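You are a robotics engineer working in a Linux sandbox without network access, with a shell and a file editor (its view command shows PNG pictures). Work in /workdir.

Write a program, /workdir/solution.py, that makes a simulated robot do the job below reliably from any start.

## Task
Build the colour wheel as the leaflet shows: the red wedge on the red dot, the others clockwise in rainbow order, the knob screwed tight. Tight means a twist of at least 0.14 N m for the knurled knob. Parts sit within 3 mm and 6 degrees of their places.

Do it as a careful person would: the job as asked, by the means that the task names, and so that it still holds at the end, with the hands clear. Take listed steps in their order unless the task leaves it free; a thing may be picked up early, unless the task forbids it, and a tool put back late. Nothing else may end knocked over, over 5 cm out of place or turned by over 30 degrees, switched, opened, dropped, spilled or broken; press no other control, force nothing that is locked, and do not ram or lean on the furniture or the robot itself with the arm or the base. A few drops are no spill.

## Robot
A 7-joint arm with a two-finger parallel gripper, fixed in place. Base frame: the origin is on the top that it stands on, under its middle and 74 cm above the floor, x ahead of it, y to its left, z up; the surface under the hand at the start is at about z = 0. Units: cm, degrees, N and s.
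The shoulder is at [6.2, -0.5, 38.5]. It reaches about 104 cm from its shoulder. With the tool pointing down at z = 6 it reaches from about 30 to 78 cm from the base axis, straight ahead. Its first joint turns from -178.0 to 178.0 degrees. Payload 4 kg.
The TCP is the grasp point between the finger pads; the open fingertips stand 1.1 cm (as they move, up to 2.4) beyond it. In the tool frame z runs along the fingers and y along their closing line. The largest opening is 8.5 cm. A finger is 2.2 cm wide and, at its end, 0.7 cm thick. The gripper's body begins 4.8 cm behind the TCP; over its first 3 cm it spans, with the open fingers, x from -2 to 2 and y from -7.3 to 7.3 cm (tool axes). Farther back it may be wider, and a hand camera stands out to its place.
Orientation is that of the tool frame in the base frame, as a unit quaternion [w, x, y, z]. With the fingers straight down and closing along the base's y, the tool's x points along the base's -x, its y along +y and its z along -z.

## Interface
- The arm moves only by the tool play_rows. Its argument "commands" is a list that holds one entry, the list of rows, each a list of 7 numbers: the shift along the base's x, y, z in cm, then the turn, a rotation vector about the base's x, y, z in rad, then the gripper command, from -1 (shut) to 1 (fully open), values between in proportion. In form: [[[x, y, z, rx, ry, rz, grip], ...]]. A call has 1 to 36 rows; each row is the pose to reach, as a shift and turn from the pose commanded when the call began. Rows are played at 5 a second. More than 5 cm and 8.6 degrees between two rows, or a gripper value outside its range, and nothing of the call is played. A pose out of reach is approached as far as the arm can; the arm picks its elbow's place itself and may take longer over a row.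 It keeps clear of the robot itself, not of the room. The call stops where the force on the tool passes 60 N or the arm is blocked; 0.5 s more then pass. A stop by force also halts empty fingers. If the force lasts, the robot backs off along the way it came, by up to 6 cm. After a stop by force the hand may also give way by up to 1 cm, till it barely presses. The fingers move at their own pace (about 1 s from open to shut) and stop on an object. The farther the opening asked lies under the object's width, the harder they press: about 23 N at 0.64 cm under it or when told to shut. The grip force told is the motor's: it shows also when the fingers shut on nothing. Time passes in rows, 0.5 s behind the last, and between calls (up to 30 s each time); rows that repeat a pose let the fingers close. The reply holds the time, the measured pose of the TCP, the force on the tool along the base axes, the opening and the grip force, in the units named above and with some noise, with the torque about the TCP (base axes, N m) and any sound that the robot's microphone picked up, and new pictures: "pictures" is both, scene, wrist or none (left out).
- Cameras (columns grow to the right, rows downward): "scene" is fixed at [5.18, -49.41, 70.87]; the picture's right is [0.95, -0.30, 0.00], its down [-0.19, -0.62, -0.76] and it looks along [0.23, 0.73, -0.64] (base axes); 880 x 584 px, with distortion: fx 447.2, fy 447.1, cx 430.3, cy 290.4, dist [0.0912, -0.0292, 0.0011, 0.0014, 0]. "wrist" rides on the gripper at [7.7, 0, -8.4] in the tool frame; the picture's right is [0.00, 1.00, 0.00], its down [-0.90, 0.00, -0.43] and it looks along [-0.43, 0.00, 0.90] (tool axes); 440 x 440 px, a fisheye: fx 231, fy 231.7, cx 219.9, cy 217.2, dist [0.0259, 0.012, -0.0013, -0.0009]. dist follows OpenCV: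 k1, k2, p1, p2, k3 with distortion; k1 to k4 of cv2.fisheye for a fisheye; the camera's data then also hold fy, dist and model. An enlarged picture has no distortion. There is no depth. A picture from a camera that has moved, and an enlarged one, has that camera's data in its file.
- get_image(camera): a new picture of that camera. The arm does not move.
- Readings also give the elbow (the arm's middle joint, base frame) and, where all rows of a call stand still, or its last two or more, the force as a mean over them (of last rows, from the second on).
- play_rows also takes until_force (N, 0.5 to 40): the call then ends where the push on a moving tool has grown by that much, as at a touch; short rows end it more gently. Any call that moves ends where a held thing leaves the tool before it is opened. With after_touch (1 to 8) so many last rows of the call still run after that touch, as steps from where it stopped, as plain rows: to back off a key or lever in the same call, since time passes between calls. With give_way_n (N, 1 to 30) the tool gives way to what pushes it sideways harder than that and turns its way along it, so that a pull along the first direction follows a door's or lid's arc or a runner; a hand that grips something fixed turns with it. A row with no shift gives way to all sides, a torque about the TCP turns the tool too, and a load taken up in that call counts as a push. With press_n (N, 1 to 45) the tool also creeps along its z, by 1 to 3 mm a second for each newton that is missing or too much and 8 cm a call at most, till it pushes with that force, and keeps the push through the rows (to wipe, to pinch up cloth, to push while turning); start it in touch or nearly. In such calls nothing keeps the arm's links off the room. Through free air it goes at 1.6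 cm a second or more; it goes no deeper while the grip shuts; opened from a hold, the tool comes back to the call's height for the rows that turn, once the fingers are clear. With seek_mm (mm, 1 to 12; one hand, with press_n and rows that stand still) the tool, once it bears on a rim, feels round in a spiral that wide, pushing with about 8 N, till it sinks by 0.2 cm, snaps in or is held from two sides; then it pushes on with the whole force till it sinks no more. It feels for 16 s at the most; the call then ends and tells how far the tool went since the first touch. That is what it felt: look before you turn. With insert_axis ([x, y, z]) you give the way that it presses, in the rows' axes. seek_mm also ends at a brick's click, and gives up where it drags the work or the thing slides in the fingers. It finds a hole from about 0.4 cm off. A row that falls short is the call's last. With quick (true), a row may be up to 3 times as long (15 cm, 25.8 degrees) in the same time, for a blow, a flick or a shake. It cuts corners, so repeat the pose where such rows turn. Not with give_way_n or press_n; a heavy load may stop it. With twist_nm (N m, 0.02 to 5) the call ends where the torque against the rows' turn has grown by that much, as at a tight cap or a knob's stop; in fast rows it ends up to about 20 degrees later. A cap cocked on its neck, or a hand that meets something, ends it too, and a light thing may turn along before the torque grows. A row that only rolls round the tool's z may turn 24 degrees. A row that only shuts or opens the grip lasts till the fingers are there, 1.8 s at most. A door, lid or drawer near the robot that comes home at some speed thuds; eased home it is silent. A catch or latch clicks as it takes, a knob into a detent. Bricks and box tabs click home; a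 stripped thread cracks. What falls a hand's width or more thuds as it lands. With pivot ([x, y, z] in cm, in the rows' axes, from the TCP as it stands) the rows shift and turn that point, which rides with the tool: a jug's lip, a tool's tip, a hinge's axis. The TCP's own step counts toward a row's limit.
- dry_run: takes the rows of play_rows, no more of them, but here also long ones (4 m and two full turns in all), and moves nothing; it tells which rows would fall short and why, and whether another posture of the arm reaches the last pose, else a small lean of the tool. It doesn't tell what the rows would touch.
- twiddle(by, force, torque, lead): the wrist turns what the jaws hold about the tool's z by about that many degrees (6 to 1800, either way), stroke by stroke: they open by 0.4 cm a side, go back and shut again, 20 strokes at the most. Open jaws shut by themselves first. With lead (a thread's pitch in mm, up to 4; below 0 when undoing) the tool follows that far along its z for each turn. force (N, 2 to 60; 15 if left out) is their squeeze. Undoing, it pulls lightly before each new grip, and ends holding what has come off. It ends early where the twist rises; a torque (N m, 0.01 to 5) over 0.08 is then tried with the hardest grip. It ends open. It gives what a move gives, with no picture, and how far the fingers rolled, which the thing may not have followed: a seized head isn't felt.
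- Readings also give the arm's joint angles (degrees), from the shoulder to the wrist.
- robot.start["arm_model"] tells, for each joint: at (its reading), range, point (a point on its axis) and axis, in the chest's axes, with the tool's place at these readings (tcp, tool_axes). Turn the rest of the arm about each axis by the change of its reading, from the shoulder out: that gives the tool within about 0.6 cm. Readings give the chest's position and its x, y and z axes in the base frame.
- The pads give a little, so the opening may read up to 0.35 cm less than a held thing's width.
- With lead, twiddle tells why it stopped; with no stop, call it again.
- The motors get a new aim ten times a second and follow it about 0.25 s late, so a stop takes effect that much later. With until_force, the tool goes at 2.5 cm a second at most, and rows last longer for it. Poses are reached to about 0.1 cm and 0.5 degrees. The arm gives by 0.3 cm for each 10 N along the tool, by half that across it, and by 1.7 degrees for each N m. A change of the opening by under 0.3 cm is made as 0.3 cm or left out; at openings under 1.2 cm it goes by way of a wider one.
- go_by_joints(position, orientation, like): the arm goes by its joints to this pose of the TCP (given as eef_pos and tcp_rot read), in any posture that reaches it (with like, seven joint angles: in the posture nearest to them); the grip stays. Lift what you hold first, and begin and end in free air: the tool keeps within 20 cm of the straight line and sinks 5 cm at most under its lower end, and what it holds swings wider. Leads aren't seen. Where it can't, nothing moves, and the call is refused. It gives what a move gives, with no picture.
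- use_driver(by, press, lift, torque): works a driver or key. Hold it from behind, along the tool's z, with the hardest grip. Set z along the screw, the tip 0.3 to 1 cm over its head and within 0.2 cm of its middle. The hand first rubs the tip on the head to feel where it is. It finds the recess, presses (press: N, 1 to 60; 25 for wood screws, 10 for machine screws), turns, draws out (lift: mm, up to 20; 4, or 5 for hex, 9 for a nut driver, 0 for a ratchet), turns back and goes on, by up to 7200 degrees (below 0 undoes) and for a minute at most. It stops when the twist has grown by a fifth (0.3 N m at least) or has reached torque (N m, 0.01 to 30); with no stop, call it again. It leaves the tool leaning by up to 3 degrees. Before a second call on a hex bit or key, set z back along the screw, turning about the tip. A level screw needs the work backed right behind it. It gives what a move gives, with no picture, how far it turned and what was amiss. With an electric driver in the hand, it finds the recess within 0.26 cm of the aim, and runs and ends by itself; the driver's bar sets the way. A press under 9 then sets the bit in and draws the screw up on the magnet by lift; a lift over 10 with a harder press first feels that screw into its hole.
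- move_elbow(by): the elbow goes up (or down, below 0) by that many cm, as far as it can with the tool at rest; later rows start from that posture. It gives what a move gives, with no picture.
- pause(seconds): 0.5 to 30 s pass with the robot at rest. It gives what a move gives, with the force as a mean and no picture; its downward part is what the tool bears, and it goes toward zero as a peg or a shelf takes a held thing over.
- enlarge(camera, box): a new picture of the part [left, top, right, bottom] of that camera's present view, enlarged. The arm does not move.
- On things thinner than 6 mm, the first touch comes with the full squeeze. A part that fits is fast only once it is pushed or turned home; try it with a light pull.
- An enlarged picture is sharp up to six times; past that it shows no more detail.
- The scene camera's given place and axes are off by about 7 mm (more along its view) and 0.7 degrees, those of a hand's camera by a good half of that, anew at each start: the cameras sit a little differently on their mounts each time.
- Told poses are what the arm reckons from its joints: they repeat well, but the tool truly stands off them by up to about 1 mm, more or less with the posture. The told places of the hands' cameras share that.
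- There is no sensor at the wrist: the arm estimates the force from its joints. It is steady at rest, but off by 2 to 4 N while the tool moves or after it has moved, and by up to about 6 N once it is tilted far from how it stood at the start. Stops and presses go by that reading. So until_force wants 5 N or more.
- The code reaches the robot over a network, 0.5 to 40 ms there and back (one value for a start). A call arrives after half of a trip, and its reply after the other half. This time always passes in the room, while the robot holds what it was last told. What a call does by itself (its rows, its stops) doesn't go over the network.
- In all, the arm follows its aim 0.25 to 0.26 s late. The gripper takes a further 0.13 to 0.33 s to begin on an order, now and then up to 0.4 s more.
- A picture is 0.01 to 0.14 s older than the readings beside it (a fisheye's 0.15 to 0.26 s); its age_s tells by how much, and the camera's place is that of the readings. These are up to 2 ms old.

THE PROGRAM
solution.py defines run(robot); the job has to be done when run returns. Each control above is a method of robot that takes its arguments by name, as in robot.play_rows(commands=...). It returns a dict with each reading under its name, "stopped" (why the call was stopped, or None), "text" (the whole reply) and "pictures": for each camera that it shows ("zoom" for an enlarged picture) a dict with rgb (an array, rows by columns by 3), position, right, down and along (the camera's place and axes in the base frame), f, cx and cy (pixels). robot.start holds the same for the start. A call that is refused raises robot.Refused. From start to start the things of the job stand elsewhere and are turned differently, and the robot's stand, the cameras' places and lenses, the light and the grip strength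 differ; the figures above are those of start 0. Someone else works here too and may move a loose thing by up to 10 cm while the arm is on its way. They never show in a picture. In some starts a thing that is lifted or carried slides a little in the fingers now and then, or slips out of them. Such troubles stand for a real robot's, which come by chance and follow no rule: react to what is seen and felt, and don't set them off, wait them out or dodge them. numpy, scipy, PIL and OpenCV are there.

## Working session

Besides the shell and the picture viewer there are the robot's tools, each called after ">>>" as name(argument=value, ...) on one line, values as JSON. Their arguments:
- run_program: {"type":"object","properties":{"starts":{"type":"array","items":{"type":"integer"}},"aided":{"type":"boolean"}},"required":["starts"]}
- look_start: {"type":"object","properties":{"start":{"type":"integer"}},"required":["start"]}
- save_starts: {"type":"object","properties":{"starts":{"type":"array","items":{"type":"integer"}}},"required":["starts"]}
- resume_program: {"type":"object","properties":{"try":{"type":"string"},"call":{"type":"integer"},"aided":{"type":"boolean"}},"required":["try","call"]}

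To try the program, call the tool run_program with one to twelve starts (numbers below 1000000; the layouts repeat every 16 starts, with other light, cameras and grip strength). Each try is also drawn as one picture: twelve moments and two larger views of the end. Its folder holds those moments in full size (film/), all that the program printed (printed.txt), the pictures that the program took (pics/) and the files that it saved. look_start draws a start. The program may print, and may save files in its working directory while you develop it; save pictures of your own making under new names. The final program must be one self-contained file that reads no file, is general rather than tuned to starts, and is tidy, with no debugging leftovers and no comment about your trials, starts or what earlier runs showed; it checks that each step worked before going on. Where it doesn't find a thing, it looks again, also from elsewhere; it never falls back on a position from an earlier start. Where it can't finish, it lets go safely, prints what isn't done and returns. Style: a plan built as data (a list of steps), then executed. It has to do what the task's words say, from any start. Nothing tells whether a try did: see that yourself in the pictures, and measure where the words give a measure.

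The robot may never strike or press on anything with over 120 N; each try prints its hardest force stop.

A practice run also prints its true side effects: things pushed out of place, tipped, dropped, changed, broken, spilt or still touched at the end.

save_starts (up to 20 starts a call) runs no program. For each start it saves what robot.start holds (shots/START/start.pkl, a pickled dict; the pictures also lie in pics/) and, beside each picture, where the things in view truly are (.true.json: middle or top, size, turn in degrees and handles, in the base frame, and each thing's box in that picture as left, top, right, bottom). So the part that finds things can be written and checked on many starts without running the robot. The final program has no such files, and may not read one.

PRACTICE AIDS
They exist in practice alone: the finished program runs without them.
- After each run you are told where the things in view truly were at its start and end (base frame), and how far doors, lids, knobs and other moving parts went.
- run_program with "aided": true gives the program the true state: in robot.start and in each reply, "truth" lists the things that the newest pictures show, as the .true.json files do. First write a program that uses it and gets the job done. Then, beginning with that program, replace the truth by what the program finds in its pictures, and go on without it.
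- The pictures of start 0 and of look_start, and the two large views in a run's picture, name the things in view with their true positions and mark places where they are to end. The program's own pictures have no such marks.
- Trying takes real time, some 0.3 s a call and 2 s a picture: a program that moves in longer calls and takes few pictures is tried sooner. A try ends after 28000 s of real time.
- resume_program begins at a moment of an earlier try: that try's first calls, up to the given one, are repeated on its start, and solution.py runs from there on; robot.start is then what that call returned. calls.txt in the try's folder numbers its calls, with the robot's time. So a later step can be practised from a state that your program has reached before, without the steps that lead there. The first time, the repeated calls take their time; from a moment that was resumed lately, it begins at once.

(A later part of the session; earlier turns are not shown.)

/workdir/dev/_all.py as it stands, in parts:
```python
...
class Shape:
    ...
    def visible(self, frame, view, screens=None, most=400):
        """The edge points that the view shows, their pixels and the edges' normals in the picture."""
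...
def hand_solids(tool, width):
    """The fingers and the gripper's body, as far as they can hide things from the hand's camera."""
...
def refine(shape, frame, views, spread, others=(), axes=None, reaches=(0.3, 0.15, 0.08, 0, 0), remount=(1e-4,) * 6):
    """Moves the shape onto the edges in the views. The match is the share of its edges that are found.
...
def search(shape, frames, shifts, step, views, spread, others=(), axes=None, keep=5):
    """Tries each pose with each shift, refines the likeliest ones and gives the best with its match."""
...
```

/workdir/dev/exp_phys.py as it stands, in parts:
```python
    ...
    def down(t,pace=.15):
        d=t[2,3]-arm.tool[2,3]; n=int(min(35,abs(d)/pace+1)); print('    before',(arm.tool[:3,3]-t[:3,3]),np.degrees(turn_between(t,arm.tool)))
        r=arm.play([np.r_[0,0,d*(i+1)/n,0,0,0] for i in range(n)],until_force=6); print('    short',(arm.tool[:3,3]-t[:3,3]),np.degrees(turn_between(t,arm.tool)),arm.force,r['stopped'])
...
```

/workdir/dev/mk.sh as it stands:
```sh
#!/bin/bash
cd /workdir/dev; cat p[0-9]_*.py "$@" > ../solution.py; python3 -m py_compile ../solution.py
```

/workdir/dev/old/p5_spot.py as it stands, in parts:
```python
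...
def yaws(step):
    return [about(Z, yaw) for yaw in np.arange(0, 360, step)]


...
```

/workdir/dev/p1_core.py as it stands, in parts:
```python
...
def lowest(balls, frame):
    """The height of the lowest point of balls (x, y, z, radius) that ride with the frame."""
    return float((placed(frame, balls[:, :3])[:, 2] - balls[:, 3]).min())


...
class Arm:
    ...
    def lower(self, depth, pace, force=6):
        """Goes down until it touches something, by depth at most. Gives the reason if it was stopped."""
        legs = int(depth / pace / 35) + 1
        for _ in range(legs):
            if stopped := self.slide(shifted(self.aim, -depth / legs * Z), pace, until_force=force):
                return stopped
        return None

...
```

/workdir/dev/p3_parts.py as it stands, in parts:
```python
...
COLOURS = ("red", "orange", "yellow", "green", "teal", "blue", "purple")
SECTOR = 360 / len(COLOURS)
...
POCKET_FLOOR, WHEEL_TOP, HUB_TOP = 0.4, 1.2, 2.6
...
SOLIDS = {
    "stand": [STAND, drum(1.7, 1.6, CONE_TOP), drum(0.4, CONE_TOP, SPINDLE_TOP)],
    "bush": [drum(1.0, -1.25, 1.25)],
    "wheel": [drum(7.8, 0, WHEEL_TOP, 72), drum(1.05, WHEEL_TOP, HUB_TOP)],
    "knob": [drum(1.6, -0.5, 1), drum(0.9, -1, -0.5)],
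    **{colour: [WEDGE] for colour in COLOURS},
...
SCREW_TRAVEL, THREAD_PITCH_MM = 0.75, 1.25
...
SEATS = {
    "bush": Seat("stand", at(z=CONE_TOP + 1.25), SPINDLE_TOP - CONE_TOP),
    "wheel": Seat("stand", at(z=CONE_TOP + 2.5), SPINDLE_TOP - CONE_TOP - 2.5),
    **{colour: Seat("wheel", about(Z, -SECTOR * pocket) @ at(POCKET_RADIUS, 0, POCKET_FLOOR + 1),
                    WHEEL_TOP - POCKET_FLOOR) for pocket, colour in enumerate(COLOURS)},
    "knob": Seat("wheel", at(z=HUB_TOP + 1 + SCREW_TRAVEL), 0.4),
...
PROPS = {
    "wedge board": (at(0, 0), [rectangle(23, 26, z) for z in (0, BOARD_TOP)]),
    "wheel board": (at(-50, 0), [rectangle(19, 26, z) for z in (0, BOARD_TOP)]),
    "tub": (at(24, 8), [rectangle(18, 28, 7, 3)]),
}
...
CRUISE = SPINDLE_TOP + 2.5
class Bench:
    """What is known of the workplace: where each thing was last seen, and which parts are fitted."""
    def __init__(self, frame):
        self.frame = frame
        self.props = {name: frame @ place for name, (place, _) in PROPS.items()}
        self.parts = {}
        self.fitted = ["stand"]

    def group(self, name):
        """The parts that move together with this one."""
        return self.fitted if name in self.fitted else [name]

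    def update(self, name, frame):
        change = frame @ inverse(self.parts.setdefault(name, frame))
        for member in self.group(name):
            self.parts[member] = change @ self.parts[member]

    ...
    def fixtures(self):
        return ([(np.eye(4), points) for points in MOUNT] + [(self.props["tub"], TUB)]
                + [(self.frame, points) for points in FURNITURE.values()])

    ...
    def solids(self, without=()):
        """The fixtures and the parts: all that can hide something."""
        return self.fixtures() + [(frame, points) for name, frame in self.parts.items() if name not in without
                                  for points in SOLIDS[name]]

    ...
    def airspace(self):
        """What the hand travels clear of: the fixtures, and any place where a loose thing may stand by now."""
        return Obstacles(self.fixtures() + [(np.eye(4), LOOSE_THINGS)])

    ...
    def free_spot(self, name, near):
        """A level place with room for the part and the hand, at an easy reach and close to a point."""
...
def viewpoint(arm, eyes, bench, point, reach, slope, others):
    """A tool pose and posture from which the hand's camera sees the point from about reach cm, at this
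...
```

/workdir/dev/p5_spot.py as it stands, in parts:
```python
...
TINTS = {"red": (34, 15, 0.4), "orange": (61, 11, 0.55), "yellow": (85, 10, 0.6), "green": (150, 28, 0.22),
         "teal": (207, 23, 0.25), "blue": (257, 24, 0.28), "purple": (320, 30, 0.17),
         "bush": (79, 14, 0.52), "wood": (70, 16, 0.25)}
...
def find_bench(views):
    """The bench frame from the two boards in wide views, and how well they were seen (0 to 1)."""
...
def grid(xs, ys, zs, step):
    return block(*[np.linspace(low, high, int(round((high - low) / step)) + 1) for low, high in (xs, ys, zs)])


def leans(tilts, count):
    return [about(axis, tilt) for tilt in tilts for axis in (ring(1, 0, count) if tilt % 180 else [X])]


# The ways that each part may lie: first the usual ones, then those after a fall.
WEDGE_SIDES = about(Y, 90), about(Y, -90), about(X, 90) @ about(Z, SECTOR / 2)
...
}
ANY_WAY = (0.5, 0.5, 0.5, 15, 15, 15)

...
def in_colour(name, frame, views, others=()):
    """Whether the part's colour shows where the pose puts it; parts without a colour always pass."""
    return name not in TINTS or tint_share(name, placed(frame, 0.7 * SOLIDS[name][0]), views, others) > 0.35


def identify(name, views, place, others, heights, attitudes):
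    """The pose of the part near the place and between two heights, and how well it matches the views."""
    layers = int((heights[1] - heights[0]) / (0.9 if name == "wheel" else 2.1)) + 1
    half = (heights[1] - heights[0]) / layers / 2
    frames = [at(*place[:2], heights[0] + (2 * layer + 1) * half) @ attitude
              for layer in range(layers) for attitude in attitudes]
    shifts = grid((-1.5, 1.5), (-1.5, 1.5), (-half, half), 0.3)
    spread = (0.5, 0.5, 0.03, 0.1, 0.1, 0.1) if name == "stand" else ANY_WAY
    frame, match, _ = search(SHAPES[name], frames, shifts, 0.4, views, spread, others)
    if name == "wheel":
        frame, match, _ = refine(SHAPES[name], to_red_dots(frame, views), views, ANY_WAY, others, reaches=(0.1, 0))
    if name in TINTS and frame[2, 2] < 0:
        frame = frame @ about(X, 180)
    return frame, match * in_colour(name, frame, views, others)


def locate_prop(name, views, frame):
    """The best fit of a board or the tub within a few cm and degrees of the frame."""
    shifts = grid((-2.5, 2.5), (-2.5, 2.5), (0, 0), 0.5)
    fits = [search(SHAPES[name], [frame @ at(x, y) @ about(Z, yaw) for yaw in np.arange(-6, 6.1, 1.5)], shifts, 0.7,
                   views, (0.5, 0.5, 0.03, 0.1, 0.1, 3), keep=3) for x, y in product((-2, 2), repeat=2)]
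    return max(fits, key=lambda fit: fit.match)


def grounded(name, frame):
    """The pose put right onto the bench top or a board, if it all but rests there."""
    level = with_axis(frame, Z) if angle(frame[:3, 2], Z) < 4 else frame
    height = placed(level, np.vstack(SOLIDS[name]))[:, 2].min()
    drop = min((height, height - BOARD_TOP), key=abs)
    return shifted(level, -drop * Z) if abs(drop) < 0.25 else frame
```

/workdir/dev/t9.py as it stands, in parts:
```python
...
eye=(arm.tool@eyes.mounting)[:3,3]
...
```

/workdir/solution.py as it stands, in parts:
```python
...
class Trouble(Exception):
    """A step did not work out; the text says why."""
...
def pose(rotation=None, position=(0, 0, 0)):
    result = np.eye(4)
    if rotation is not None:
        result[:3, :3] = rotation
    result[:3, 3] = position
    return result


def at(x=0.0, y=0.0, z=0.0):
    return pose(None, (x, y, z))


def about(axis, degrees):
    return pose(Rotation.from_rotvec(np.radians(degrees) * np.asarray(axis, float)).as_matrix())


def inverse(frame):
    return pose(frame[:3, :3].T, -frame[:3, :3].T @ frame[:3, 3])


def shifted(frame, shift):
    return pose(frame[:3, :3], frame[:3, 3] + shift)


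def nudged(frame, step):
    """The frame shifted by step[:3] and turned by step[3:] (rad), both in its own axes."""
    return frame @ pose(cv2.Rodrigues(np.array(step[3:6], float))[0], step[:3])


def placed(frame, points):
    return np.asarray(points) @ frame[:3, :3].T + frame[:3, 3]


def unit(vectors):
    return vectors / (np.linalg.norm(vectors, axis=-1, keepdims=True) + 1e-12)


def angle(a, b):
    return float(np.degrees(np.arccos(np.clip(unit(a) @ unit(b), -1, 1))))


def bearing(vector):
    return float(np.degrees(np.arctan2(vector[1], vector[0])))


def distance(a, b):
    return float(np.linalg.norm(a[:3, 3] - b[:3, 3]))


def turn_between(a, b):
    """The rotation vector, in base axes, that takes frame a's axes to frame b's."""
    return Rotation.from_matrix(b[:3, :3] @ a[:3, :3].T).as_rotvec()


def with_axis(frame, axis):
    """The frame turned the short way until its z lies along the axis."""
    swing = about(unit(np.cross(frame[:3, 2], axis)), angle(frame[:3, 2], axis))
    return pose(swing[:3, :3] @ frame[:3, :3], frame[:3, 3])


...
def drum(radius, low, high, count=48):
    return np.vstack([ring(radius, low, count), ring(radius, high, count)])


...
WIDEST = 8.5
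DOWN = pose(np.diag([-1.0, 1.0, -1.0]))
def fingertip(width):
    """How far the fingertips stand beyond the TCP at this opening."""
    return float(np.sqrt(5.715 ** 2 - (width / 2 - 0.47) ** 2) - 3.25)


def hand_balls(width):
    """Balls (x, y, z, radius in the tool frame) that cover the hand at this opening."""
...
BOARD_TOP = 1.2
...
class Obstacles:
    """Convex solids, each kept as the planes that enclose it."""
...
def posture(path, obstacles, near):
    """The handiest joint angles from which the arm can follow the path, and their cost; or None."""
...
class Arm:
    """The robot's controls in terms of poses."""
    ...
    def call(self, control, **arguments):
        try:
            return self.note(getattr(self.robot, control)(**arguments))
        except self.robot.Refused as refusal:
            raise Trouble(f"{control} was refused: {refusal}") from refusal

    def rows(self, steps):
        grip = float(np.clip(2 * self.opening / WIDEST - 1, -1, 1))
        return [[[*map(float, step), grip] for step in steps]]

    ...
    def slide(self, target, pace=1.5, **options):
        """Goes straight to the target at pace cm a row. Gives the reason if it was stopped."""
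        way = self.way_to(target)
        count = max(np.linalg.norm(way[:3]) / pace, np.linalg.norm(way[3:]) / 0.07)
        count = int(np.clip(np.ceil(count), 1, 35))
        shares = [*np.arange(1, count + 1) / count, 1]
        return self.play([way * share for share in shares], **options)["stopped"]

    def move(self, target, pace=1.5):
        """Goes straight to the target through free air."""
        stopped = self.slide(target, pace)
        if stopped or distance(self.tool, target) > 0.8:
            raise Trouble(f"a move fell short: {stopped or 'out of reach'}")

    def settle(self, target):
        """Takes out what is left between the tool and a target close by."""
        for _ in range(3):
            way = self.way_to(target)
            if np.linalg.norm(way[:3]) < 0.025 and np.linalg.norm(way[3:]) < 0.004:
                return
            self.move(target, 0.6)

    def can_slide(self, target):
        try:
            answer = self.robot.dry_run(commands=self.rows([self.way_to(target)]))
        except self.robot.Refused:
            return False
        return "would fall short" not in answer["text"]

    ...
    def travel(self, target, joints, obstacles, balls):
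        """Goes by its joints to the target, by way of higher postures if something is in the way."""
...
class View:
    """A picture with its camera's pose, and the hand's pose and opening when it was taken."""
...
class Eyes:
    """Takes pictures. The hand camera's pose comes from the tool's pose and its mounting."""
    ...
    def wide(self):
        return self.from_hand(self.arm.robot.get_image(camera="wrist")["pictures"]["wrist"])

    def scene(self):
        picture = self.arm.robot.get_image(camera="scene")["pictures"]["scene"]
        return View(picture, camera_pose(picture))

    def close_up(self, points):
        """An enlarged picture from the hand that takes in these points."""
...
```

```bash
cd /workdir/dev; python3 - <<'E'
s=open('p5_spot.py').read()
a=s.index('# The ways that each part may lie'); b=s.index('ANY_WAY =')
s=s[:a]+'''# The ways that a part may lie, with the heights of its origin: first the usual ones, then those after a fall.
WEDGE_SIDES = about(Y, 90), about(Y, -90), about(X, 90) @ about(Z, SECTOR / 2)
WEDGE_LIES = (([lean @ yaw for lean in leans((0, 22), 8) for yaw in yaws(12)], (1, 2.8)),
              ([lean @ yaw for lean in leans((45, 68), 12) for yaw in yaws(15)]
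               + [yaw @ side for yaw in yaws(12) for side in WEDGE_SIDES], (2, 4)))
LIES = {
    "stand": (([np.eye(4)], (0, 0)),),
    "bush": ((leans((0, 22, 45, 68, 90), 20), (1, 3)),),
    "wheel": ((yaws(SECTOR / 17)[:17], (0, BOARD_TOP)),
              ([lean @ yaw for lean in leans((8, 18, 30, 42), 12) for yaw in yaws(SECTOR / 6)[:6]], (1, 6))),
    "knob": ((leans((0, 18, 36, 54, 72, 90, 180), 20), (1, 3)), (leans((108, 126, 144, 162), 20), (1, 3))),
    **{colour: WEDGE_LIES for colour in COLOURS},
}
'''+s[b:]
s=s.replace('def identify(name, views, place, others, heights, attitudes):','def identify(name, views, place, others, attitudes, heights):')
open('p5_spot.py','w').write(s)
E
cat > p6_scout.py <<'E'


# ---------------------------------------------------------------- looking for things

# Places in the bench frame: where the things are laid out, and where else to look for one.
STAND_AREA, WEDGE_AREA, WHEEL_AREA = (-26, -3, 2.2), (-1, 0, 2.2), (-52, -4, 2.2)
SEARCH_AREAS = (STAND_AREA, WEDGE_AREA, WHEEL_AREA, (-15, -22, 2.2), (-42, -26, 2.2), (-66, -22, 2.2), (-25, 14, 2.2))
ON_WHEEL = SEATS["wheel"].pose[2, 3] + WHEEL_TOP
MOUNTING_ERROR = (0.25, 0.25, 0.6, 0.45, 0.45, 0.45)
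CLEAR_MATCH, FAIR_MATCH = 0.42, 0.3


def extent(name):
    return float(np.abs(SOLIDS[name][0]).max())


class Scout:
    """Keeps the map of the bench up to date."""

    def __init__(self, arm):
        self.arm, self.eyes, self.bench = arm, Eyes(arm), None

    def look(self, point, radius, count=2, reach=21, slope=-0.33):
        """Pictures of the point's surroundings from different sides, taken with the hand empty."""
        self.arm.grip(WIDEST)
        views = []
        for _ in range(count):
            tool, joints = viewpoint(self.arm, self.eyes, self.bench, point, reach, slope, [view.eye for view in views])
            self.arm.travel(tool, joints, self.bench.airspace(), hand_balls(WIDEST))
            views.append(self.eyes.close_up(drum(radius, -1, 1.5) + point))
        return views

    def overlook(self, middle):
        return self.look(middle, 20, reach=34, slope=-0.14)

    def picture_of(self, name):
        return self.eyes.close_up(placed(self.bench.parts[name], drum(extent(name) + 1, -1, 2)))

    def map_bench(self):
        """Finds the two boards in wide views, rolling the hand for more of them if need be."""
        views, start = [self.eyes.scene()], self.arm.aim
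        for roll in (0, 70, -70):
            if roll:
                self.arm.slide(start @ about(Z, roll))
            views.append(self.eyes.wide())
            frame, score = find_bench(views)
            if score > 0.3:
                self.bench = Bench(frame)
                return
        self.arm.slide(start)
        raise Trouble("the boards were not found")

    def calibrate(self):
        """Finds the stand, and corrects the camera's mounting until views of it from three sides agree."""
        for place in self.leads("stand"):
            for _ in range(3):
                views = self.look(place * [1, 1, 0] + 2 * Z, 9, count=3, reach=26)
                others = self.bench.fixtures()
                guesses = [identify("stand", [view], place, others, *LIES["stand"][0])[0] for view in views]
                frame, match, remount = refine(SHAPES["stand"], np.mean(guesses, axis=0), views,
                                               (1, 1, 0.03, 0.1, 0.1, 0.01), others,
                                               reaches=(0.8, 0.5, 0.3, 0.15, 0, 0), remount=MOUNTING_ERROR)
                if match < CLEAR_MATCH:
                    break
                self.eyes.mounting = nudged(self.eyes.mounting, remount)
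                place = frame[:3, 3]
                if np.linalg.norm(remount[:3]) < 0.15:
                    self.bench.update("stand", grounded("stand", frame))
                    return
        raise Trouble("the stand was not found")

    def survey(self, area, names):
        """Notes where the named props and loose parts are in an area of the bench."""
        bench = self.bench
        middle = placed(bench.frame, area)
        views = self.overlook(middle)
        for name in names:
            if name in PROPS:
                frame, match, _ = locate_prop(name, views, bench.frame @ PROPS[name][0])
                if name == "wedge board" and match > CLEAR_MATCH:
                    bench.anchor(frame)
                if match > FAIR_MATCH:
                    bench.props[name] = frame
                continue
            places = [place for place in spot(name, views, middle, bench) if np.linalg.norm(place - middle) < 23]
            fits = [identify(name, views, place, bench.solids([name]), *LIES[name][0]) for place in places[:3]]
            frame, match = max(fits, key=lambda fit: fit[1], default=(None, 0))
            if match > FAIR_MATCH:
                bench.update(name, grounded(name, frame))

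    def survey_around(self, name):
        """Notes anew where the loose parts near this one are."""
        bench = self.bench
        if name in bench.parts:
            near = [other for other, frame in bench.parts.items()
                    if other not in bench.fitted and distance(frame, bench.parts[name]) < 20]
            self.survey(placed(inverse(bench.frame), [*bench.parts[name][:2, 3], 2.2]), near)

    def leads(self, name):
        """Places to look for the part: where it last was, then those that wide views suggest."""
        bench = self.bench
        middles = list(placed(bench.frame, SEARCH_AREAS))
        if name in bench.parts:
            last = bench.parts[name][:3, 3]
            yield last
            middles = sorted([np.r_[last[:2], 2.2], *middles], key=lambda middle: np.linalg.norm(middle - last))
        for middle in middles:
            try:
                views = self.overlook(middle)
            except Trouble:
                continue
            places = [] if name == "wheel" and name in bench.fitted else spot(name, views, middle, bench)[:3]
            if "wheel" in bench.fitted:
                high = spot(name, views, np.r_[middle[:2], ON_WHEEL + (name != "wheel") * 1.6], bench)
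                axle = bench.parts["wheel"][:3, 3]
                places = [place for place in high if np.linalg.norm(place - axle) < 8 + 8 * (name == "wheel")][:2] + places
            yield from places

    def examine(self, name, place):
        """Measures the part's pose if it is near the place. Gives the views, or None if it isn't there."""
        bench = self.bench
        try:
            views = self.look(place, extent(name) + 1.8, reach=19 + extent(name) / 2)
        except Trouble:
            return None
        lies, least = LIES[name], CLEAR_MATCH
        if name in bench.fitted:
            lies, least = [(lies[0][0], (bench.parts[name][2, 3],) * 2)], FAIR_MATCH
        elif name != "wheel" and place[2] > ON_WHEEL:
            lies = [(attitudes, (ON_WHEEL, ON_WHEEL + 3.5)) for attitudes, _ in lies]
        for lie in lies:
            frame, match = identify(name, views, place, bench.solids(bench.group(name)), *lie)
            if match > least:
                bench.update(name, grounded(name, frame))
                return views
        return None

    def find(self, name):
        for place in self.leads(name):
            if views := self.examine(name, place):
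                return views
        raise Trouble(f"the {name} was not found")

    def track(self, name, views, spread):
        """Corrects the pose of a part that should be all but where it was last seen."""
        bench = self.bench
        before, others = bench.parts[name], bench.solids([name])
        frames = [before @ about(Z, yaw) for yaw in ((0, 3, -3, 6, -6) if spread[5] > 1 else (0,))]
        frame, match, _ = search(SHAPES[name], frames, grid((-0.4, 0.4), (-0.4, 0.4), (0, 0), 0.2), 0.3,
                                 views, spread, others, keep=2)
        if match < FAIR_MATCH or distance(frame, before) > 0.7 or not in_colour(name, frame, views, others):
            raise Trouble(f"the {name} is no longer where it was")
        bench.update(name, frame)

    def track_base(self, name, views):
        """Corrects the pose of the part that carries this one."""
        base = SEATS[name].base
        self.track(base, views, (0.3, 0.3, 0.1, 0.1, 0.1, 0.01) if base == "stand" else (0.3, 0.3, 0.1, 0.5, 0.5, 3))

    def seen_in_seat(self, name, views, sunk=0.0):
        """Whether the views show the part in its seat, or sunk by that much into it."""
        bench = self.bench
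        seat, others = shifted(bench.seat(name), -sunk * Z), bench.solids([name])
        if name == "wheel":
            frame, match = identify(name, views, seat[:3, 3], others, LIES[name][0][0], (seat[2, 3],) * 2)
        else:
            side = 0.15 if name in COLOURS else 0.05
            frame, match, _ = search(SHAPES[name], [seat], grid((0, 0), (0, 0), (-0.9, 0.9), 0.15), 0.3,
                                     views, (side, side, 0.3, 5, 5, 3), others)
        seated = (match > FAIR_MATCH and distance(frame, seat) < 0.3 and angle(frame[:3, 2], seat[:3, 2]) < 5
                  and in_colour(name, frame, views, others))
        if seated:
            bench.parts[name] = frame if name == "wheel" else seat
        return seated
E
cat > p7_hands.py <<'E'


# ---------------------------------------------------------------- choosing a grasp

# A pinch closes about a point of the part, at one of the yaws, with the fingertips one of the depths beyond it.
Pinch = namedtuple("Pinch", "cost point width yaws rolls depths")
ALL_ROUND = range(0, 360, 15)
WEDGE_PINCHES = [Pinch(0, (0, 0, 0), 4.3, (90, -90), (0, 5, -5, 10, -10), (0, -0.25, -0.45)),
                 *[Pinch(0, (0.37, -0.56 * side, 0), 5.33, (side * SECTOR / 2, side * SECTOR / 2 + 180), (0, 6, -6),
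                         (0.3, 0, -0.3)) for side in (1, -1)]]
PINCHES = {
    "bush": [Pinch(0, (0, 0, 0), 2.0, ALL_ROUND, (0,), (0.6, 0.2, -0.2))],
    "wheel": [Pinch(0, (0, 0, 1.9), 2.1, ALL_ROUND, (0,), (0.45, 0.25, 0.05))],
    "knob": [Pinch(0, (0, 0, 0.25), 3.2, ALL_ROUND, (0,), (0.7, 0.35, 0))],
    **{colour: WEDGE_PINCHES for colour in COLOURS},
}
PITCHES = (0, *[sign * pitch for pitch in (7, 14, 21, 28, 36, 45, 55, 70, 90) for sign in (1, -1)])
RELEASE = 0.8

# The tool's pose on the part as the fingers close, and once they have squared the part between them.
Grasp = namedtuple("Grasp", "cost part tool hold width opening")
# A straight way down to a tool pose, from a hover pose at cruising height.
Descent = namedtuple("Descent", "cost tool hover joints")


def load_balls(name, hold):
    """Balls in the tool frame that mark out the part in the hand."""
    points = placed(inverse(hold), np.vstack(SOLIDS[name])[::3])
    return np.c_[points, np.zeros(len(points))]


def descent(bench, obstacles, tool, hand, load, ways, near, least_gap=0.12):
    """The handiest descent along one of the ways, or None."""
    gap = obstacles.gap(hand, tool)
    if gap < least_gap:
        return None
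    balls, best = np.vstack([hand, load]), None
    for way in ways:
        length = max(CRUISE - lowest(balls, tool), 2.5) / way[2]
        path = [shifted(tool, rise * way) for rise in np.linspace(length, 0, 9)]
        found = posture(path[::4], obstacles, near)
        if found and bench.airspace().gap(balls, path[0]) > 1:
            least = min(obstacles.gap(hand, step) for step in path)
            cost = found[1] + 4 * max(0, 0.45 - least)
            if least >= least_gap and (best is None or cost < best.cost):
                best = Descent(cost, tool, path[0], found[0])
    return best


def deliveries(bench, name, grasp, goals, near, least_gap=0.12):
    """The descents that bring the held part to one of the goals."""
    obstacles, hand = bench.obstacles([name]), hand_balls(grasp.width + RELEASE)
    for goal in goals:
        if way := descent(bench, obstacles, goal @ grasp.hold, hand, load_balls(name, grasp.hold), [Z], near, least_gap):
            yield way


def grasps(name, frame):
    """All ways to take the part from above or aslant, with how awkward each is."""
    for part, pinch in product([frame, frame @ about(X, 180)] if name in TINTS else [frame], PINCHES[name]):
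        for yaw, pitch, roll in product(pinch.yaws, PITCHES, pinch.rolls):
            square = at(*pinch.point) @ about(Z, yaw) @ DOWN @ about(Y, pitch)
            tilt = angle((part @ square)[:3, 2], -Z)
            if tilt < 60:
                for (shallow, depth), spare in product(enumerate(pinch.depths), (1.8, 1.1)):
                    back = at(z=depth - fingertip(pinch.width))
                    cost = pinch.cost + abs(pitch) / 10 + abs(roll) / 3 + max(0, tilt - 25) / 10 + shallow + (spare < 1.5)
                    yield Grasp(cost, part, square @ about(X, roll) @ back, square @ back, pinch.width, pinch.width + spare)


def choose_grasp(bench, name, goals, near, failed):
    """The best grasp that also lets the part be put at one of the goals, with its descent; or None.

    Grasps like those that have failed come last."""
    obstacles, best, count = bench.obstacles(), None, 0

    def awkward(grasp):
        tool = grasp.part @ grasp.tool
        return grasp.cost + 4 * sum(distance(tool, other) < 1.5 and np.linalg.norm(turn_between(tool, other)) < 0.3
                                    for other in failed)

    for cost, grasp in sorted(((awkward(grasp), grasp) for grasp in grasps(name, bench.parts[name])), key=lambda pair: pair[0]):
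        if best is not None and (cost > best[0] - 0.8 or count > 60):
            break
        tool = grasp.part @ grasp.tool
        hand = hand_balls(grasp.opening) + [0, 0, fingertip(grasp.width) - fingertip(grasp.opening), 0]
        ways = unit(Z - tool[2, 1] * tool[:3, 1]), -tool[:3, 2]
        way = descent(bench, obstacles, tool, hand, load_balls(name, grasp.hold), ways, near)
        count += way is not None and best is not None
        if way and (best is None or cost + way.cost < best[0]) and any(deliveries(bench, name, grasp, goals, way.joints)):
            best = cost + way.cost, grasp, way
    return best and best[1:]


def seats(bench, name):
    return [bench.seat(name) @ yaw for yaw in yaws(360 if name in COLOURS else 30)]


def rests(bench, name, attitude, drop=0.0):
    """Poses in which the part, so tilted, lies on a free spot or is a little above it."""
    spot = bench.free_spot(name, bench.parts[name][:3, 3])
    height = drop - placed(attitude, np.vstack(SOLIDS[name]))[:, 2].min()
    return [shifted(yaw @ attitude, spot + height * Z) for yaw in yaws(30)]


# ---------------------------------------------------------------- handling

class Hand:
    """Takes parts, carries them and puts them down."""

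    def __init__(self, arm, scout):
        self.arm, self.scout = arm, scout
        self.name = self.grasp = None
        self.failed = []

    @property
    def bench(self):
        return self.scout.bench

    def balls(self):
        hand = hand_balls(self.grasp.width if self.name else self.arm.opening)
        return np.vstack([hand, load_balls(self.name, self.grasp.hold)]) if self.name else hand

    def hover(self, way):
        self.arm.travel(way.hover, way.joints, self.bench.airspace(), self.balls())

    def rise(self):
        """Goes straight up to cruising height."""
        height = CRUISE - lowest(self.balls(), self.arm.aim)
        if height > 1:
            self.arm.move(shifted(self.arm.aim, height * Z), 0.7)

    def check_hold(self):
        """Notes where the held part is by now, and that it still is between the fingers."""
        name = self.name
        self.bench.parts[name] = self.arm.tool @ inverse(self.grasp.hold)
        if self.arm.width < 0.8:
            self.name = None
            self.bench.parts[name] = at(*self.arm.tool[:2, 3], 1.2)
            raise Trouble(f"the {name} slipped out of the fingers")

    def pick(self, name, grasp, way):
        arm, bench = self.arm, self.bench
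        self.hover(way)
        arm.grip(grasp.opening)
        bench.parts[name] = grasp.part
        self.scout.track(name, [self.scout.picture_of(name)], (0.3, 0.3, 0.03, 0.5, 0.5, 3))
        tool = bench.parts[name] @ grasp.tool
        back = way.hover[:3, 3] - way.tool[:3, 3]
        self.failed.append(tool)
        if not arm.can_slide(tool):
            raise Trouble(f"the {name} is out of reach this way")
        arm.settle(shifted(tool, back))
        touched = (arm.slide(shifted(arm.aim, 2 * unit(back) - back), 0.5, until_force=9)
                   or arm.slide(shifted(arm.aim, -2 * unit(back)), 0.2, until_force=7))
        if not touched or distance(arm.tool, tool) < 0.25:
            arm.grip(0)
        if arm.opening or abs(arm.width - grasp.width + 0.08) > 0.35:
            arm.grip(grasp.opening)
            arm.move(shifted(tool, back), 0.7)
            raise Trouble(f"the fingers {'met something' if touched else 'closed badly'} at the {name}")
        self.failed.pop()
        missed = inverse(tool) @ arm.tool
        self.name, self.grasp = name, grasp._replace(hold=grasp.hold @ at(missed[0, 3], 0, missed[2, 3]))
        arm.slide(shifted(tool, back), 0.7)
        self.check_hold()

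    def regard_held(self):
        """Measures how the part sits in the fingers; it may have slid along them or turned between them."""
        self.check_hold()
        name, arm = self.name, self.arm
        frame, shape, views = self.bench.parts[name], SHAPES[name], [self.scout.picture_of(name)]
        steady = refine(shape, frame, views, (0.15, 0.1, 0.04, 1.5, 1.5, 1.5), axes=arm.tool, reaches=(0.15, 0.08, 0, 0))
        pads = arm.tool @ at(z=fingertip(self.grasp.width) - 0.5)
        frames = [pads @ about(Y, turn) @ inverse(pads) @ frame for turn in sorted(range(-40, 41, 4), key=abs)]
        shifts = grid((-1.2, 1.2), (0, 0), (-1.2, 1.2), 0.2) @ arm.tool[:3, :3].T
        slid = search(shape, frames, shifts, 0.3, views, (0.3, 0.1, 0.3, 4, 10, 4), axes=arm.tool)
        frame, match, _ = slid if slid.match > steady.match + 0.04 else steady
        if match < FAIR_MATCH:
            raise Trouble(f"the {name} can't be made out in the fingers")
        self.grasp = self.grasp._replace(hold=inverse(frame) @ arm.tool)
        self.check_hold()

    def regard_base(self):
        """Measures the part that is to carry the held one, stepping aside if that one hides it."""
        arm, bench, eyes, name = self.arm, self.bench, self.scout.eyes, self.name
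        base, start = SEATS[name].base, arm.aim
        aside = unit(-start[:3, 0] * [1, 1, 0])

        def merit(step):
            tool = shifted(start, step * aside)
            if step and not (posture([start, tool], bench.airspace(), arm.joints)
                             and bench.airspace().gap(self.balls(), tool) > 1):
                return -np.inf
            held = [(tool @ inverse(self.grasp.hold), points) for points in SOLIDS[name]]
            view = View(eyes.lens.picture, tool @ eyes.mounting)
            seen = SHAPES[base].visible(bench.parts[base], view, Obstacles(hand_solids(tool, arm.width) + held))[0]
            return len(seen) - 4 * step

        step = max((0, 6, 9, 12, 15, 18) if name == "wheel" else (0,), key=merit)
        if step:
            arm.slide(shifted(start, step * aside))
            self.check_hold()
        self.scout.track_base(name, [self.scout.picture_of(base)])
        if step:
            arm.slide(start)

    def squared(self, goal):
        """The tool's pose that puts the held part at the goal, at the yaw that it has now."""
        held = with_axis(self.arm.tool @ inverse(self.grasp.hold), goal[:3, 2])
        return pose(held[:3, :3], goal[:3, 3]) @ self.grasp.hold

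    def line_up(self):
        """Brings the held part over its seat and measures both. Gives the tool's pose at the seat."""
        name = self.name
        for _ in range(4):
            ways = deliveries(self.bench, name, self.grasp, seats(self.bench, name), self.arm.joints, -0.05)
            way = min(ways, key=lambda way: way.cost, default=None)
            if way is None:
                break
            self.hover(way)
            self.check_hold()
            self.regard_base()
            self.regard_held()
            seat = self.bench.seat(name)
            tool = seat @ self.grasp.hold if name in COLOURS else self.squared(seat)
            if distance(tool, way.tool) < 0.5 and np.linalg.norm(turn_between(tool, way.tool)) < 0.09:
                return tool
        raise Trouble(f"the {name} sits too badly in the fingers to be fitted")

    def sink(self, tool, entry, feel):
        """Lowers the held part from over its seat. Gives whether it came to rest in it."""
        arm = self.arm
        height = arm.tool[2, 3] - tool[2, 3]
        arm.settle(shifted(tool, height * Z))
        if arm.lower(height - entry - 0.5, 0.4, force=8):
            return False
        arm.settle(shifted(tool, (entry + 0.5) * Z))
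        touched = arm.lower(1.0, 0.1)
        if touched and feel and arm.tool[2, 3] - tool[2, 3] > entry / 2:
            arm.call("play_rows", commands=arm.rows([np.zeros(6)] * 2), press_n=8, seek_mm=4, insert_axis=[0, 0, -1])
        elif not touched:
            touched = arm.lower(entry + 0.1, 0.2)
        return bool(touched) and arm.width > 0.8 and abs(arm.tool[2, 3] - tool[2, 3]) < min(0.4, entry * 0.55)

    def release(self):
        self.check_hold()
        self.name = None
        self.arm.grip(self.grasp.width + RELEASE)
        self.rise()

    def insert(self):
        name = self.name
        for attempt in range(3):
            if self.sink(self.line_up(), SEATS[name].entry, feel=True):
                self.release()
                return
            self.check_hold()
            self.rise()
        raise Trouble(f"the {name} did not go into its seat")

    def set_down(self):
        """Puts the held part on a free spot: upright if the grasp allows, else as near to that as it can."""
        name, arm, bench = self.name, self.arm, self.bench
        self.check_hold()
        present = pose(bench.parts[name][:3, :3])
        attitudes = np.eye(4), with_axis(present, unit(present[:3, 2] * [1, 1, 0] + 1e-6 * X)), present
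        for attitude, drop in product(attitudes, (0, 0.5, 1.2)):
            if ways := list(deliveries(bench, name, self.grasp, rests(bench, name, attitude, drop), arm.joints)):
                break
        else:
            raise Trouble(f"the {name} can't be set down")
        way = min(ways, key=lambda way: way.cost)
        self.hover(way)
        self.check_hold()
        if not arm.lower(way.hover[2, 3] - way.tool[2, 3] - 1.5, 0.5, force=8):
            arm.lower(2.2, 0.15)
        self.release()
E
cat > p8_plan.py <<'E'


# ---------------------------------------------------------------- the job

SNUG, TIGHT = 0.12, 0.22


class Job:
    """The steps of the job. Each raises Trouble unless it has checked that it worked."""

    def __init__(self, robot):
        self.arm = Arm(robot)
        self.scout = Scout(self.arm)
        self.hand = Hand(self.arm, self.scout)
        self.disturbed = False

    @property
    def bench(self):
        return self.scout.bench

    def map_bench(self):
        self.scout.map_bench()

    def calibrate(self):
        self.scout.calibrate()

    def survey(self, area, names):
        self.scout.survey(area, names)

    def confirm(self, name, views):
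        """Whether the part is in its seat; keeps the list of fitted parts in step with that."""
        if name in self.bench.fitted:
            self.bench.fitted.remove(name)
        if self.scout.seen_in_seat(name, views):
            self.bench.fitted.append(name)
        return name in self.bench.fitted

    def take(self, name):
        """Picks the part up so that it can go into its seat, setting it down for a better grasp if need be."""
        bench, hand = self.bench, self.hand
        for _ in range(4):
            self.scout.find(name)
            if plan := choose_grasp(bench, name, seats(bench, name), self.arm.joints, hand.failed):
                hand.pick(name, *plan)
                return
            plan = (choose_grasp(bench, name, rests(bench, name, np.eye(4)), self.arm.joints, hand.failed)
                    or choose_grasp(bench, name, rests(bench, name, about(X, 90)), self.arm.joints, hand.failed))
            if plan is None:
                break
            hand.pick(name, *plan)
            hand.set_down()
        raise Trouble(f"no grasp was found for the {name}")

    def fit(self, name):
        scout = self.scout
        if self.disturbed:
            if self.confirm(name, scout.find(SEATS[name].base)):
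                return
            scout.survey_around(name)
        self.take(name)
        self.hand.insert()
        self.arm.grip(WIDEST)
        if name in COLOURS:
            views = [scout.picture_of("wheel")]
            scout.track_base(name, views)
        else:
            views = [scout.picture_of(name)]
        if not self.confirm(name, views):
            raise Trouble(f"the {name} is not seen in its seat")

    def inspect(self):
        """Looks at the wedges from two sides, and fits again any that is not in its pocket."""
        views = self.scout.find("wheel")
        if amiss := [colour for colour in COLOURS if not self.confirm(colour, views)]:
            self.disturbed = True
            for colour in amiss:
                self.fit(colour)
            raise Trouble(f"not in its pocket at first: {', '.join(amiss)}")

    def twiddle(self, **arguments):
        """Turns the knob. Gives whether the twist rose to the torque asked for."""
        stopped = self.arm.call("twiddle", lead=THREAD_PITCH_MM, **arguments)
        self.arm.opening = self.arm.width
        return "twist" in (stopped or "")

    def screw(self):
        arm, bench, scout, hand = self.arm, self.bench, self.scout, self.hand
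        grip = PINCHES["knob"][0]
        hold = at(*grip.point) @ DOWN @ at(z=0.55 - fingertip(grip.width))
        grasp = Grasp(0, None, hold, hold, grip.width, grip.width + 1.2)
        way = min(deliveries(bench, "knob", grasp, seats(bench, "knob"), arm.joints), key=lambda way: way.cost, default=None)
        if way is None:
            raise Trouble("the knob is out of reach")
        hand.hover(way)
        arm.grip(grasp.opening)
        scout.track_base("knob", [scout.picture_of("wheel")])
        tool = pose(way.tool[:3, :3], (bench.seat("knob") @ hold)[:3, 3])
        arm.settle(shifted(tool, way.hover[:3, 3] - way.tool[:3, 3]))
        if arm.lower(arm.tool[2, 3] - tool[2, 3], 0.2):
            raise Trouble("the fingers met something at the knob")
        arm.settle(tool)
        if not any(self.twiddle(by=1100, force=15, torque=SNUG) for _ in range(3)):
            raise Trouble("the knob does not come home")
        if not self.twiddle(by=40, force=40, torque=TIGHT):
            raise Trouble("the knob does not take the twist")
        arm.grip(grasp.opening + 0.6)
        hand.rise()
        if not scout.seen_in_seat("knob", [scout.picture_of("knob")], sunk=SCREW_TRAVEL):
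            raise Trouble("the knob is not down on the hub")

    def withdraw(self):
        self.arm.grip(WIDEST)
        self.arm.move(shifted(self.arm.aim, 6 * Z))

    def recover(self):
        """Gets the hand empty and up to cruising height."""
        self.disturbed = True
        for _ in range(3):
            try:
                if self.bench is not None:
                    self.hand.rise()
                if self.hand.name:
                    self.hand.set_down()
                return
            except Trouble as trouble:
                print(f"While clearing the hand: {trouble}")


Step = namedtuple("Step", "goal action arguments", defaults=[()])
PLAN = [
    Step("find the boards", Job.map_bench),
    Step("find the stand", Job.calibrate),
    Step("find the wedges", Job.survey, (WEDGE_AREA, ("wedge board", "tub", *COLOURS))),
    Step("find the wheel, bush and knob", Job.survey, (WHEEL_AREA, ("wheel board", "wheel", "bush", "knob"))),
    Step("put the bush on the spindle", Job.fit, ("bush",)),
    Step("put the wheel on the spindle", Job.fit, ("wheel",)),
    *[Step(f"put the {colour} wedge in its pocket", Job.fit, (colour,)) for colour in COLOURS],
    Step("check the wedges", Job.inspect),
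    Step("put the knob on the spindle", Job.fit, ("knob",)),
    Step("screw the knob tight", Job.screw),
    Step("take the hand away", Job.withdraw),
]
ATTEMPTS = 6


def run(robot):
    job = Job(robot)
    for number, step in enumerate(PLAN):
        for _ in range(ATTEMPTS):
            try:
                step.action(job, *step.arguments)
                job.disturbed = False
                break
            except Trouble as trouble:
                print(f"Could not {step.goal} yet: {trouble}")
                job.recover()
        else:
            print("Not done:", "; ".join(step.goal for step in PLAN[number:]))
            return
    print("The colour wheel is built and its knob is tight.")
E
python3 - <<'E'
s=open('/workdir/dev/p3_parts.py').read()
s=s.replace('''        self.frame = frame
        self.props = {name: frame @ place for name, (place, _) in PROPS.items()}
        self.parts = {}
        self.fitted = ["stand"]
''','''        self.parts = {}
        self.fitted = ["stand"]
        self.anchor(frame)

    def anchor(self, frame):
        self.frame = frame
        self.props = {name: frame @ place for name, (place, _) in PROPS.items()}
''')
open('/workdir/dev/p3_parts.py','w').write(s)
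E
cat > dbg.py <<'E'


# ---- development only
import pickle, time, sys, traceback
np.set_printoptions(precision=2,suppress=True,linewidth=250)
LOG=[]; TAG=['']; TRUTH={}; _T=open('trace.txt','w'); _S={'t':0,'depth':0,'job':None}
def say(*a): print(f"{_S['t']:6.0f}",' '*_S['depth'],*a,file=_T,flush=True)
def _key(n): return n.split()[0] if 'wedge' in n else n.split()[-1]
class _Spy:
    def __init__(s,r): s._r=r; s.start=r.start; s.Refused=r.Refused; s.n=0
    def __getattr__(s,k):
        f=getattr(s._r,k)
        def g(**a):
            s.n+=1; r=f(**a); _S['t']=r.get('t',_S['t'])
            for t in r.get('truth') or []:
                if 'board' not in t['name']: TRUTH[_key(t['name'])]=t
            opts={x:y for x,y in a.items() if x not in('commands','position','orientation','like','box','camera')}
            if r.get('stopped') or r.get('sound') or k=='twiddle' or 'seek_mm' in a:
                say(f'#{s.n}',k,opts,'->',(r.get('stopped') or '')[:150],'| p',np.array(r['eef_pos']),'F',r['wrist_force'],'w',r['grip_width'],r.get('sound') or '',{x:r[x] for x in('fingers rolled',) if x in r})
            if k=='dry_run' and 'every row' not in r['text']: say('dry',r['text'][:300])
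            if 'seek_mm' in a and not _S.get('seek'): _S['seek']=1; say(r['text'][:600])
            if k=='enlarge' and not _S.get('enl'): _S['enl']=1; say(list(r.keys()))
            return r
        return g
def _err(name,f):
    t=TRUTH.get(name)
    if t is None or f is None: return ''
    c=placed(f,[0,0,{'stand':4.65,'wheel':1.3}.get(name,0)])
    dy=(bearing(f[:3,0])-90-t['yaw']+180)%360-180 if name in COLOURS or name=='wheel' else 0
    return f"err{c-t['centre']} T{t['tilt']} dy{dy:.1f}"
def _fr(f): return f"{f[:3,3]} t{angle(f[:3,2],Z):.1f} y{bearing(f[:3,0]):.1f}"
_fh=Eyes.from_hand
def _from_hand(self,picture):
    v=_fh(self,picture); b=_S['job'].bench; v.no=len(LOG)
    LOG.append(dict(tag=TAG[0],tool=v.tool,mounting=self.mounting.copy(),width=v.width,t=_S['t'],kind='wrist' if picture.get('model')=='fisheye' else 'zoom',truth=dict(TRUTH),
        parts=b and dict(b.parts),fitted=b and list(b.fitted),frame=b and b.frame,props=b and dict(b.props),pic={k:x for k,x in picture.items() if k!='rgb'},jpg=cv2.imencode('.png',v.rgb)[1])); return v
Eyes.from_hand=_from_hand
def _wrap(owner,name,before=None,after=None):
    f=owner[name] if isinstance(owner,dict) else getattr(owner,name)
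    def g(*a,**k):
        old=TAG[0]
        if before: TAG[0]=name; say(f'{name} #{_S["spy"].n}',before(*a,**k)); _S['depth']+=1
        c=time.process_time()
        try: r=f(*a,**k)
        except Trouble as e:
            if before: say('!!',e)
            raise
        finally:
            TAG[0]=old
            if before: _S['depth']-=1
        if after and (x:=after(r,*a,**k)): say(f'={name}',x,f'({time.process_time()-c:.0f}s)' if time.process_time()-c>3 else '')
        return r
    owner.__setitem__(name,g) if isinstance(owner,dict) else setattr(owner,name,g)
_N={id(s):n for n,s in SHAPES.items()}; G=globals()
_wrap(G,'identify',None,lambda r,n,v,*a:f"{n} v{[x.no for x in v]} m{r[1]:.2f} {_fr(r[0])} {_err(n,r[0])}")
_wrap(G,'locate_prop',None,lambda r,n,*a:f"{n} m{r[1]:.2f}")
_wrap(G,'find_bench',None,lambda r,*a:f"{r[1]:.2f} {_fr(r[0])}")
_wrap(G,'search',None,lambda r,s,f,sh,st,v,*a,**k:TAG[0] in('track','regard_held','seen_in_seat') and f"v{[x.no for x in v]} m{r.match:.2f} d{r.frame[:3,3]-f[0][:3,3]} r{np.degrees(turn_between(f[0],r.frame))}")
_wrap(G,'refine',None,lambda r,s,f,v,*a,**k:(f"m{r.match:.2f} {r.remount[:3]} {np.degrees(r.remount[3:])}" if 'remount' in k else k.get('reaches')==(0.15,0.08,0,0) and f"steady m{r.match:.2f} d{(r.frame[:3,3]-f[:3,3])@k['axes'][:3,:3]} r{np.degrees(turn_between(f,r.frame))@k['axes'][:3,:3]}"))
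_wrap(G,'choose_grasp',None,lambda r,b,n,g,*a:f"{n} goals{len(g)} z{g[0][2,3]:.1f} "+('none' if not r else f"c{r[0].cost:.1f}+{r[1].cost:.1f} w{r[0].width} o{r[0].opening:.1f} pitch{angle(r[0].hold[:3,2],-Z):.0f} roll{angle(r[0].hold[:3,2],r[0].tool[:3,2]):.0f} tilt{angle(r[1].tool[:3,2],-Z):.0f} q{np.round(r[1].joints)}"))
_wrap(Scout,'track',lambda s,n,*a:n,lambda r,s,n,*a:_fr(s.bench.parts[n])+' '+_err(n,s.bench.parts[n]))
_wrap(Scout,'seen_in_seat',lambda s,n,*a,**k:n,lambda r,s,n,*a,**k:f"{r} {_err(n,s.bench.seat(n))}")
_wrap(Scout,'examine',lambda s,n,p:f'{n} {p}')
_wrap(Scout,'overlook',lambda s,p:p)
_wrap(Hand,'regard_held',lambda s:'',lambda r,s:_fr(s.bench.parts[s.name])+' '+_err(s.name,s.bench.parts[s.name]))
_wrap(Hand,'pick',lambda s,n,*a:n,lambda r,s,*a:f'w{s.arm.width}')
_wrap(Hand,'sink',lambda s,*a,**k:'',lambda r,s,t,*a,**k:f'{r} short{s.arm.tool[:3,3]-t[:3,3]}')
_wrap(Hand,'set_down',lambda s:s.name)
_wrap(Job,'recover',lambda s:'')
_wrap(Arm,'travel',None,lambda r,s,t,j,*a:(np.abs(s.joints-j).max()>12 or distance(s.tool,t)>.15) and f'off {distance(s.tool,t):.2f} {np.round(s.joints)} want {np.round(j)}')
_ji=Job.__init__
def _init(s,r): _S['job']=s; _ji(s,r)
Job.__init__=_init
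def _step(st):
    def a(job,*x): say('STEP',st.goal,f'#{_S["spy"].n}'); return st.action(job,*x)
    return st._replace(action=a)
PLAN=[_step(s) for s in PLAN]
_run=run
def run(robot):
    _S['spy']=_Spy(robot); c=time.time()
    try: _run(_S['spy'])
    except Exception: say(traceback.format_exc()); print(traceback.format_exc()[-700:])
    finally: pickle.dump(LOG,open('views.pkl','wb')); say('real',round(time.time()-c),'cpu',round(time.process_time()))
E
./mk.sh dbg.py; wc -l ../solution.py
```

```text
1697 ../solution.py
```

>>> run_program(starts=[14], aided=true)

```text
start 14: the program ran to its end; ended at 992 s after 418 calls; force stops 0; side effects: none; picture: runs/016_start14/film.png
truly, at the start (base frame, cm): spindle stand middle [34.0, 45.2, 4.6], turned -160.0 degrees; brass bush middle [17.6, 79.4, 1.3], turned 120.0 degrees; pocket wheel middle [31.5, 73.1, 2.5], turned -175.0 degrees; red wedge middle [36.5, 11.3, 2.2], turned -82.0 degrees; orange wedge middle [29.6, 29.5, 2.2], turned -179.0 degrees; yellow wedge middle [43.3, 20.9, 2.2], turned 74.0 degrees; green wedge middle [21.6, 23.1, 2.2], turned 167.0 degrees; teal wedge middle [36.5, 26.3, 2.2], turned -80.0 degrees; blue wedge middle [27.5, 11.3, 2.2], turned -99.0 degrees; purple wedge middle [31.9, 18.8, 2.2], turned -87.0 degrees; knurled knob middle [19.5, 64.4, 2.2], turned 65.0 degrees
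truly, at the end (base frame, cm): spindle stand middle [34.0, 45.2, 4.6], turned -160.0 degrees; pocket wheel middle [34.0, 45.2, 6.8], turned 151.0 degrees; red wedge middle [31.4, 40.7, 6.9], turned 151.0 degrees; orange wedge middle [28.9, 44.4, 6.9], turned 99.0 degrees; yellow wedge middle [30.1, 48.7, 6.9], turned 48.0 degrees; green wedge middle [34.2, 50.4, 6.9], turned -4.0 degrees; teal wedge middle [38.1, 48.2, 6.9], turned -55.0 degrees; blue wedge middle [39.0, 43.8, 6.9], turned -106.0 degrees; purple wedge middle [35.9, 40.4, 6.9], turned -158.0 degrees; knurled knob middle [34.0, 45.2, 9.2], turned 38.0 degrees; colour wheel leaflet middle [57.9, 43.9, 13.3], turned -90.0 degrees; wheel board middle [31.9, 68.8, 0.6], turned -90.0 degrees; wedge board middle [32.0, 18.8, 0.6], turned -90.0 degrees
Could not put the bush on the spindle yet: the bush is not seen in its seat
Could not put the orange wedge in its pocket yet: the fingers met something at the orange
Could not put the knob on the spindle yet: no grasp was found for the knob
The colour wheel is built and its knob is tight.
```

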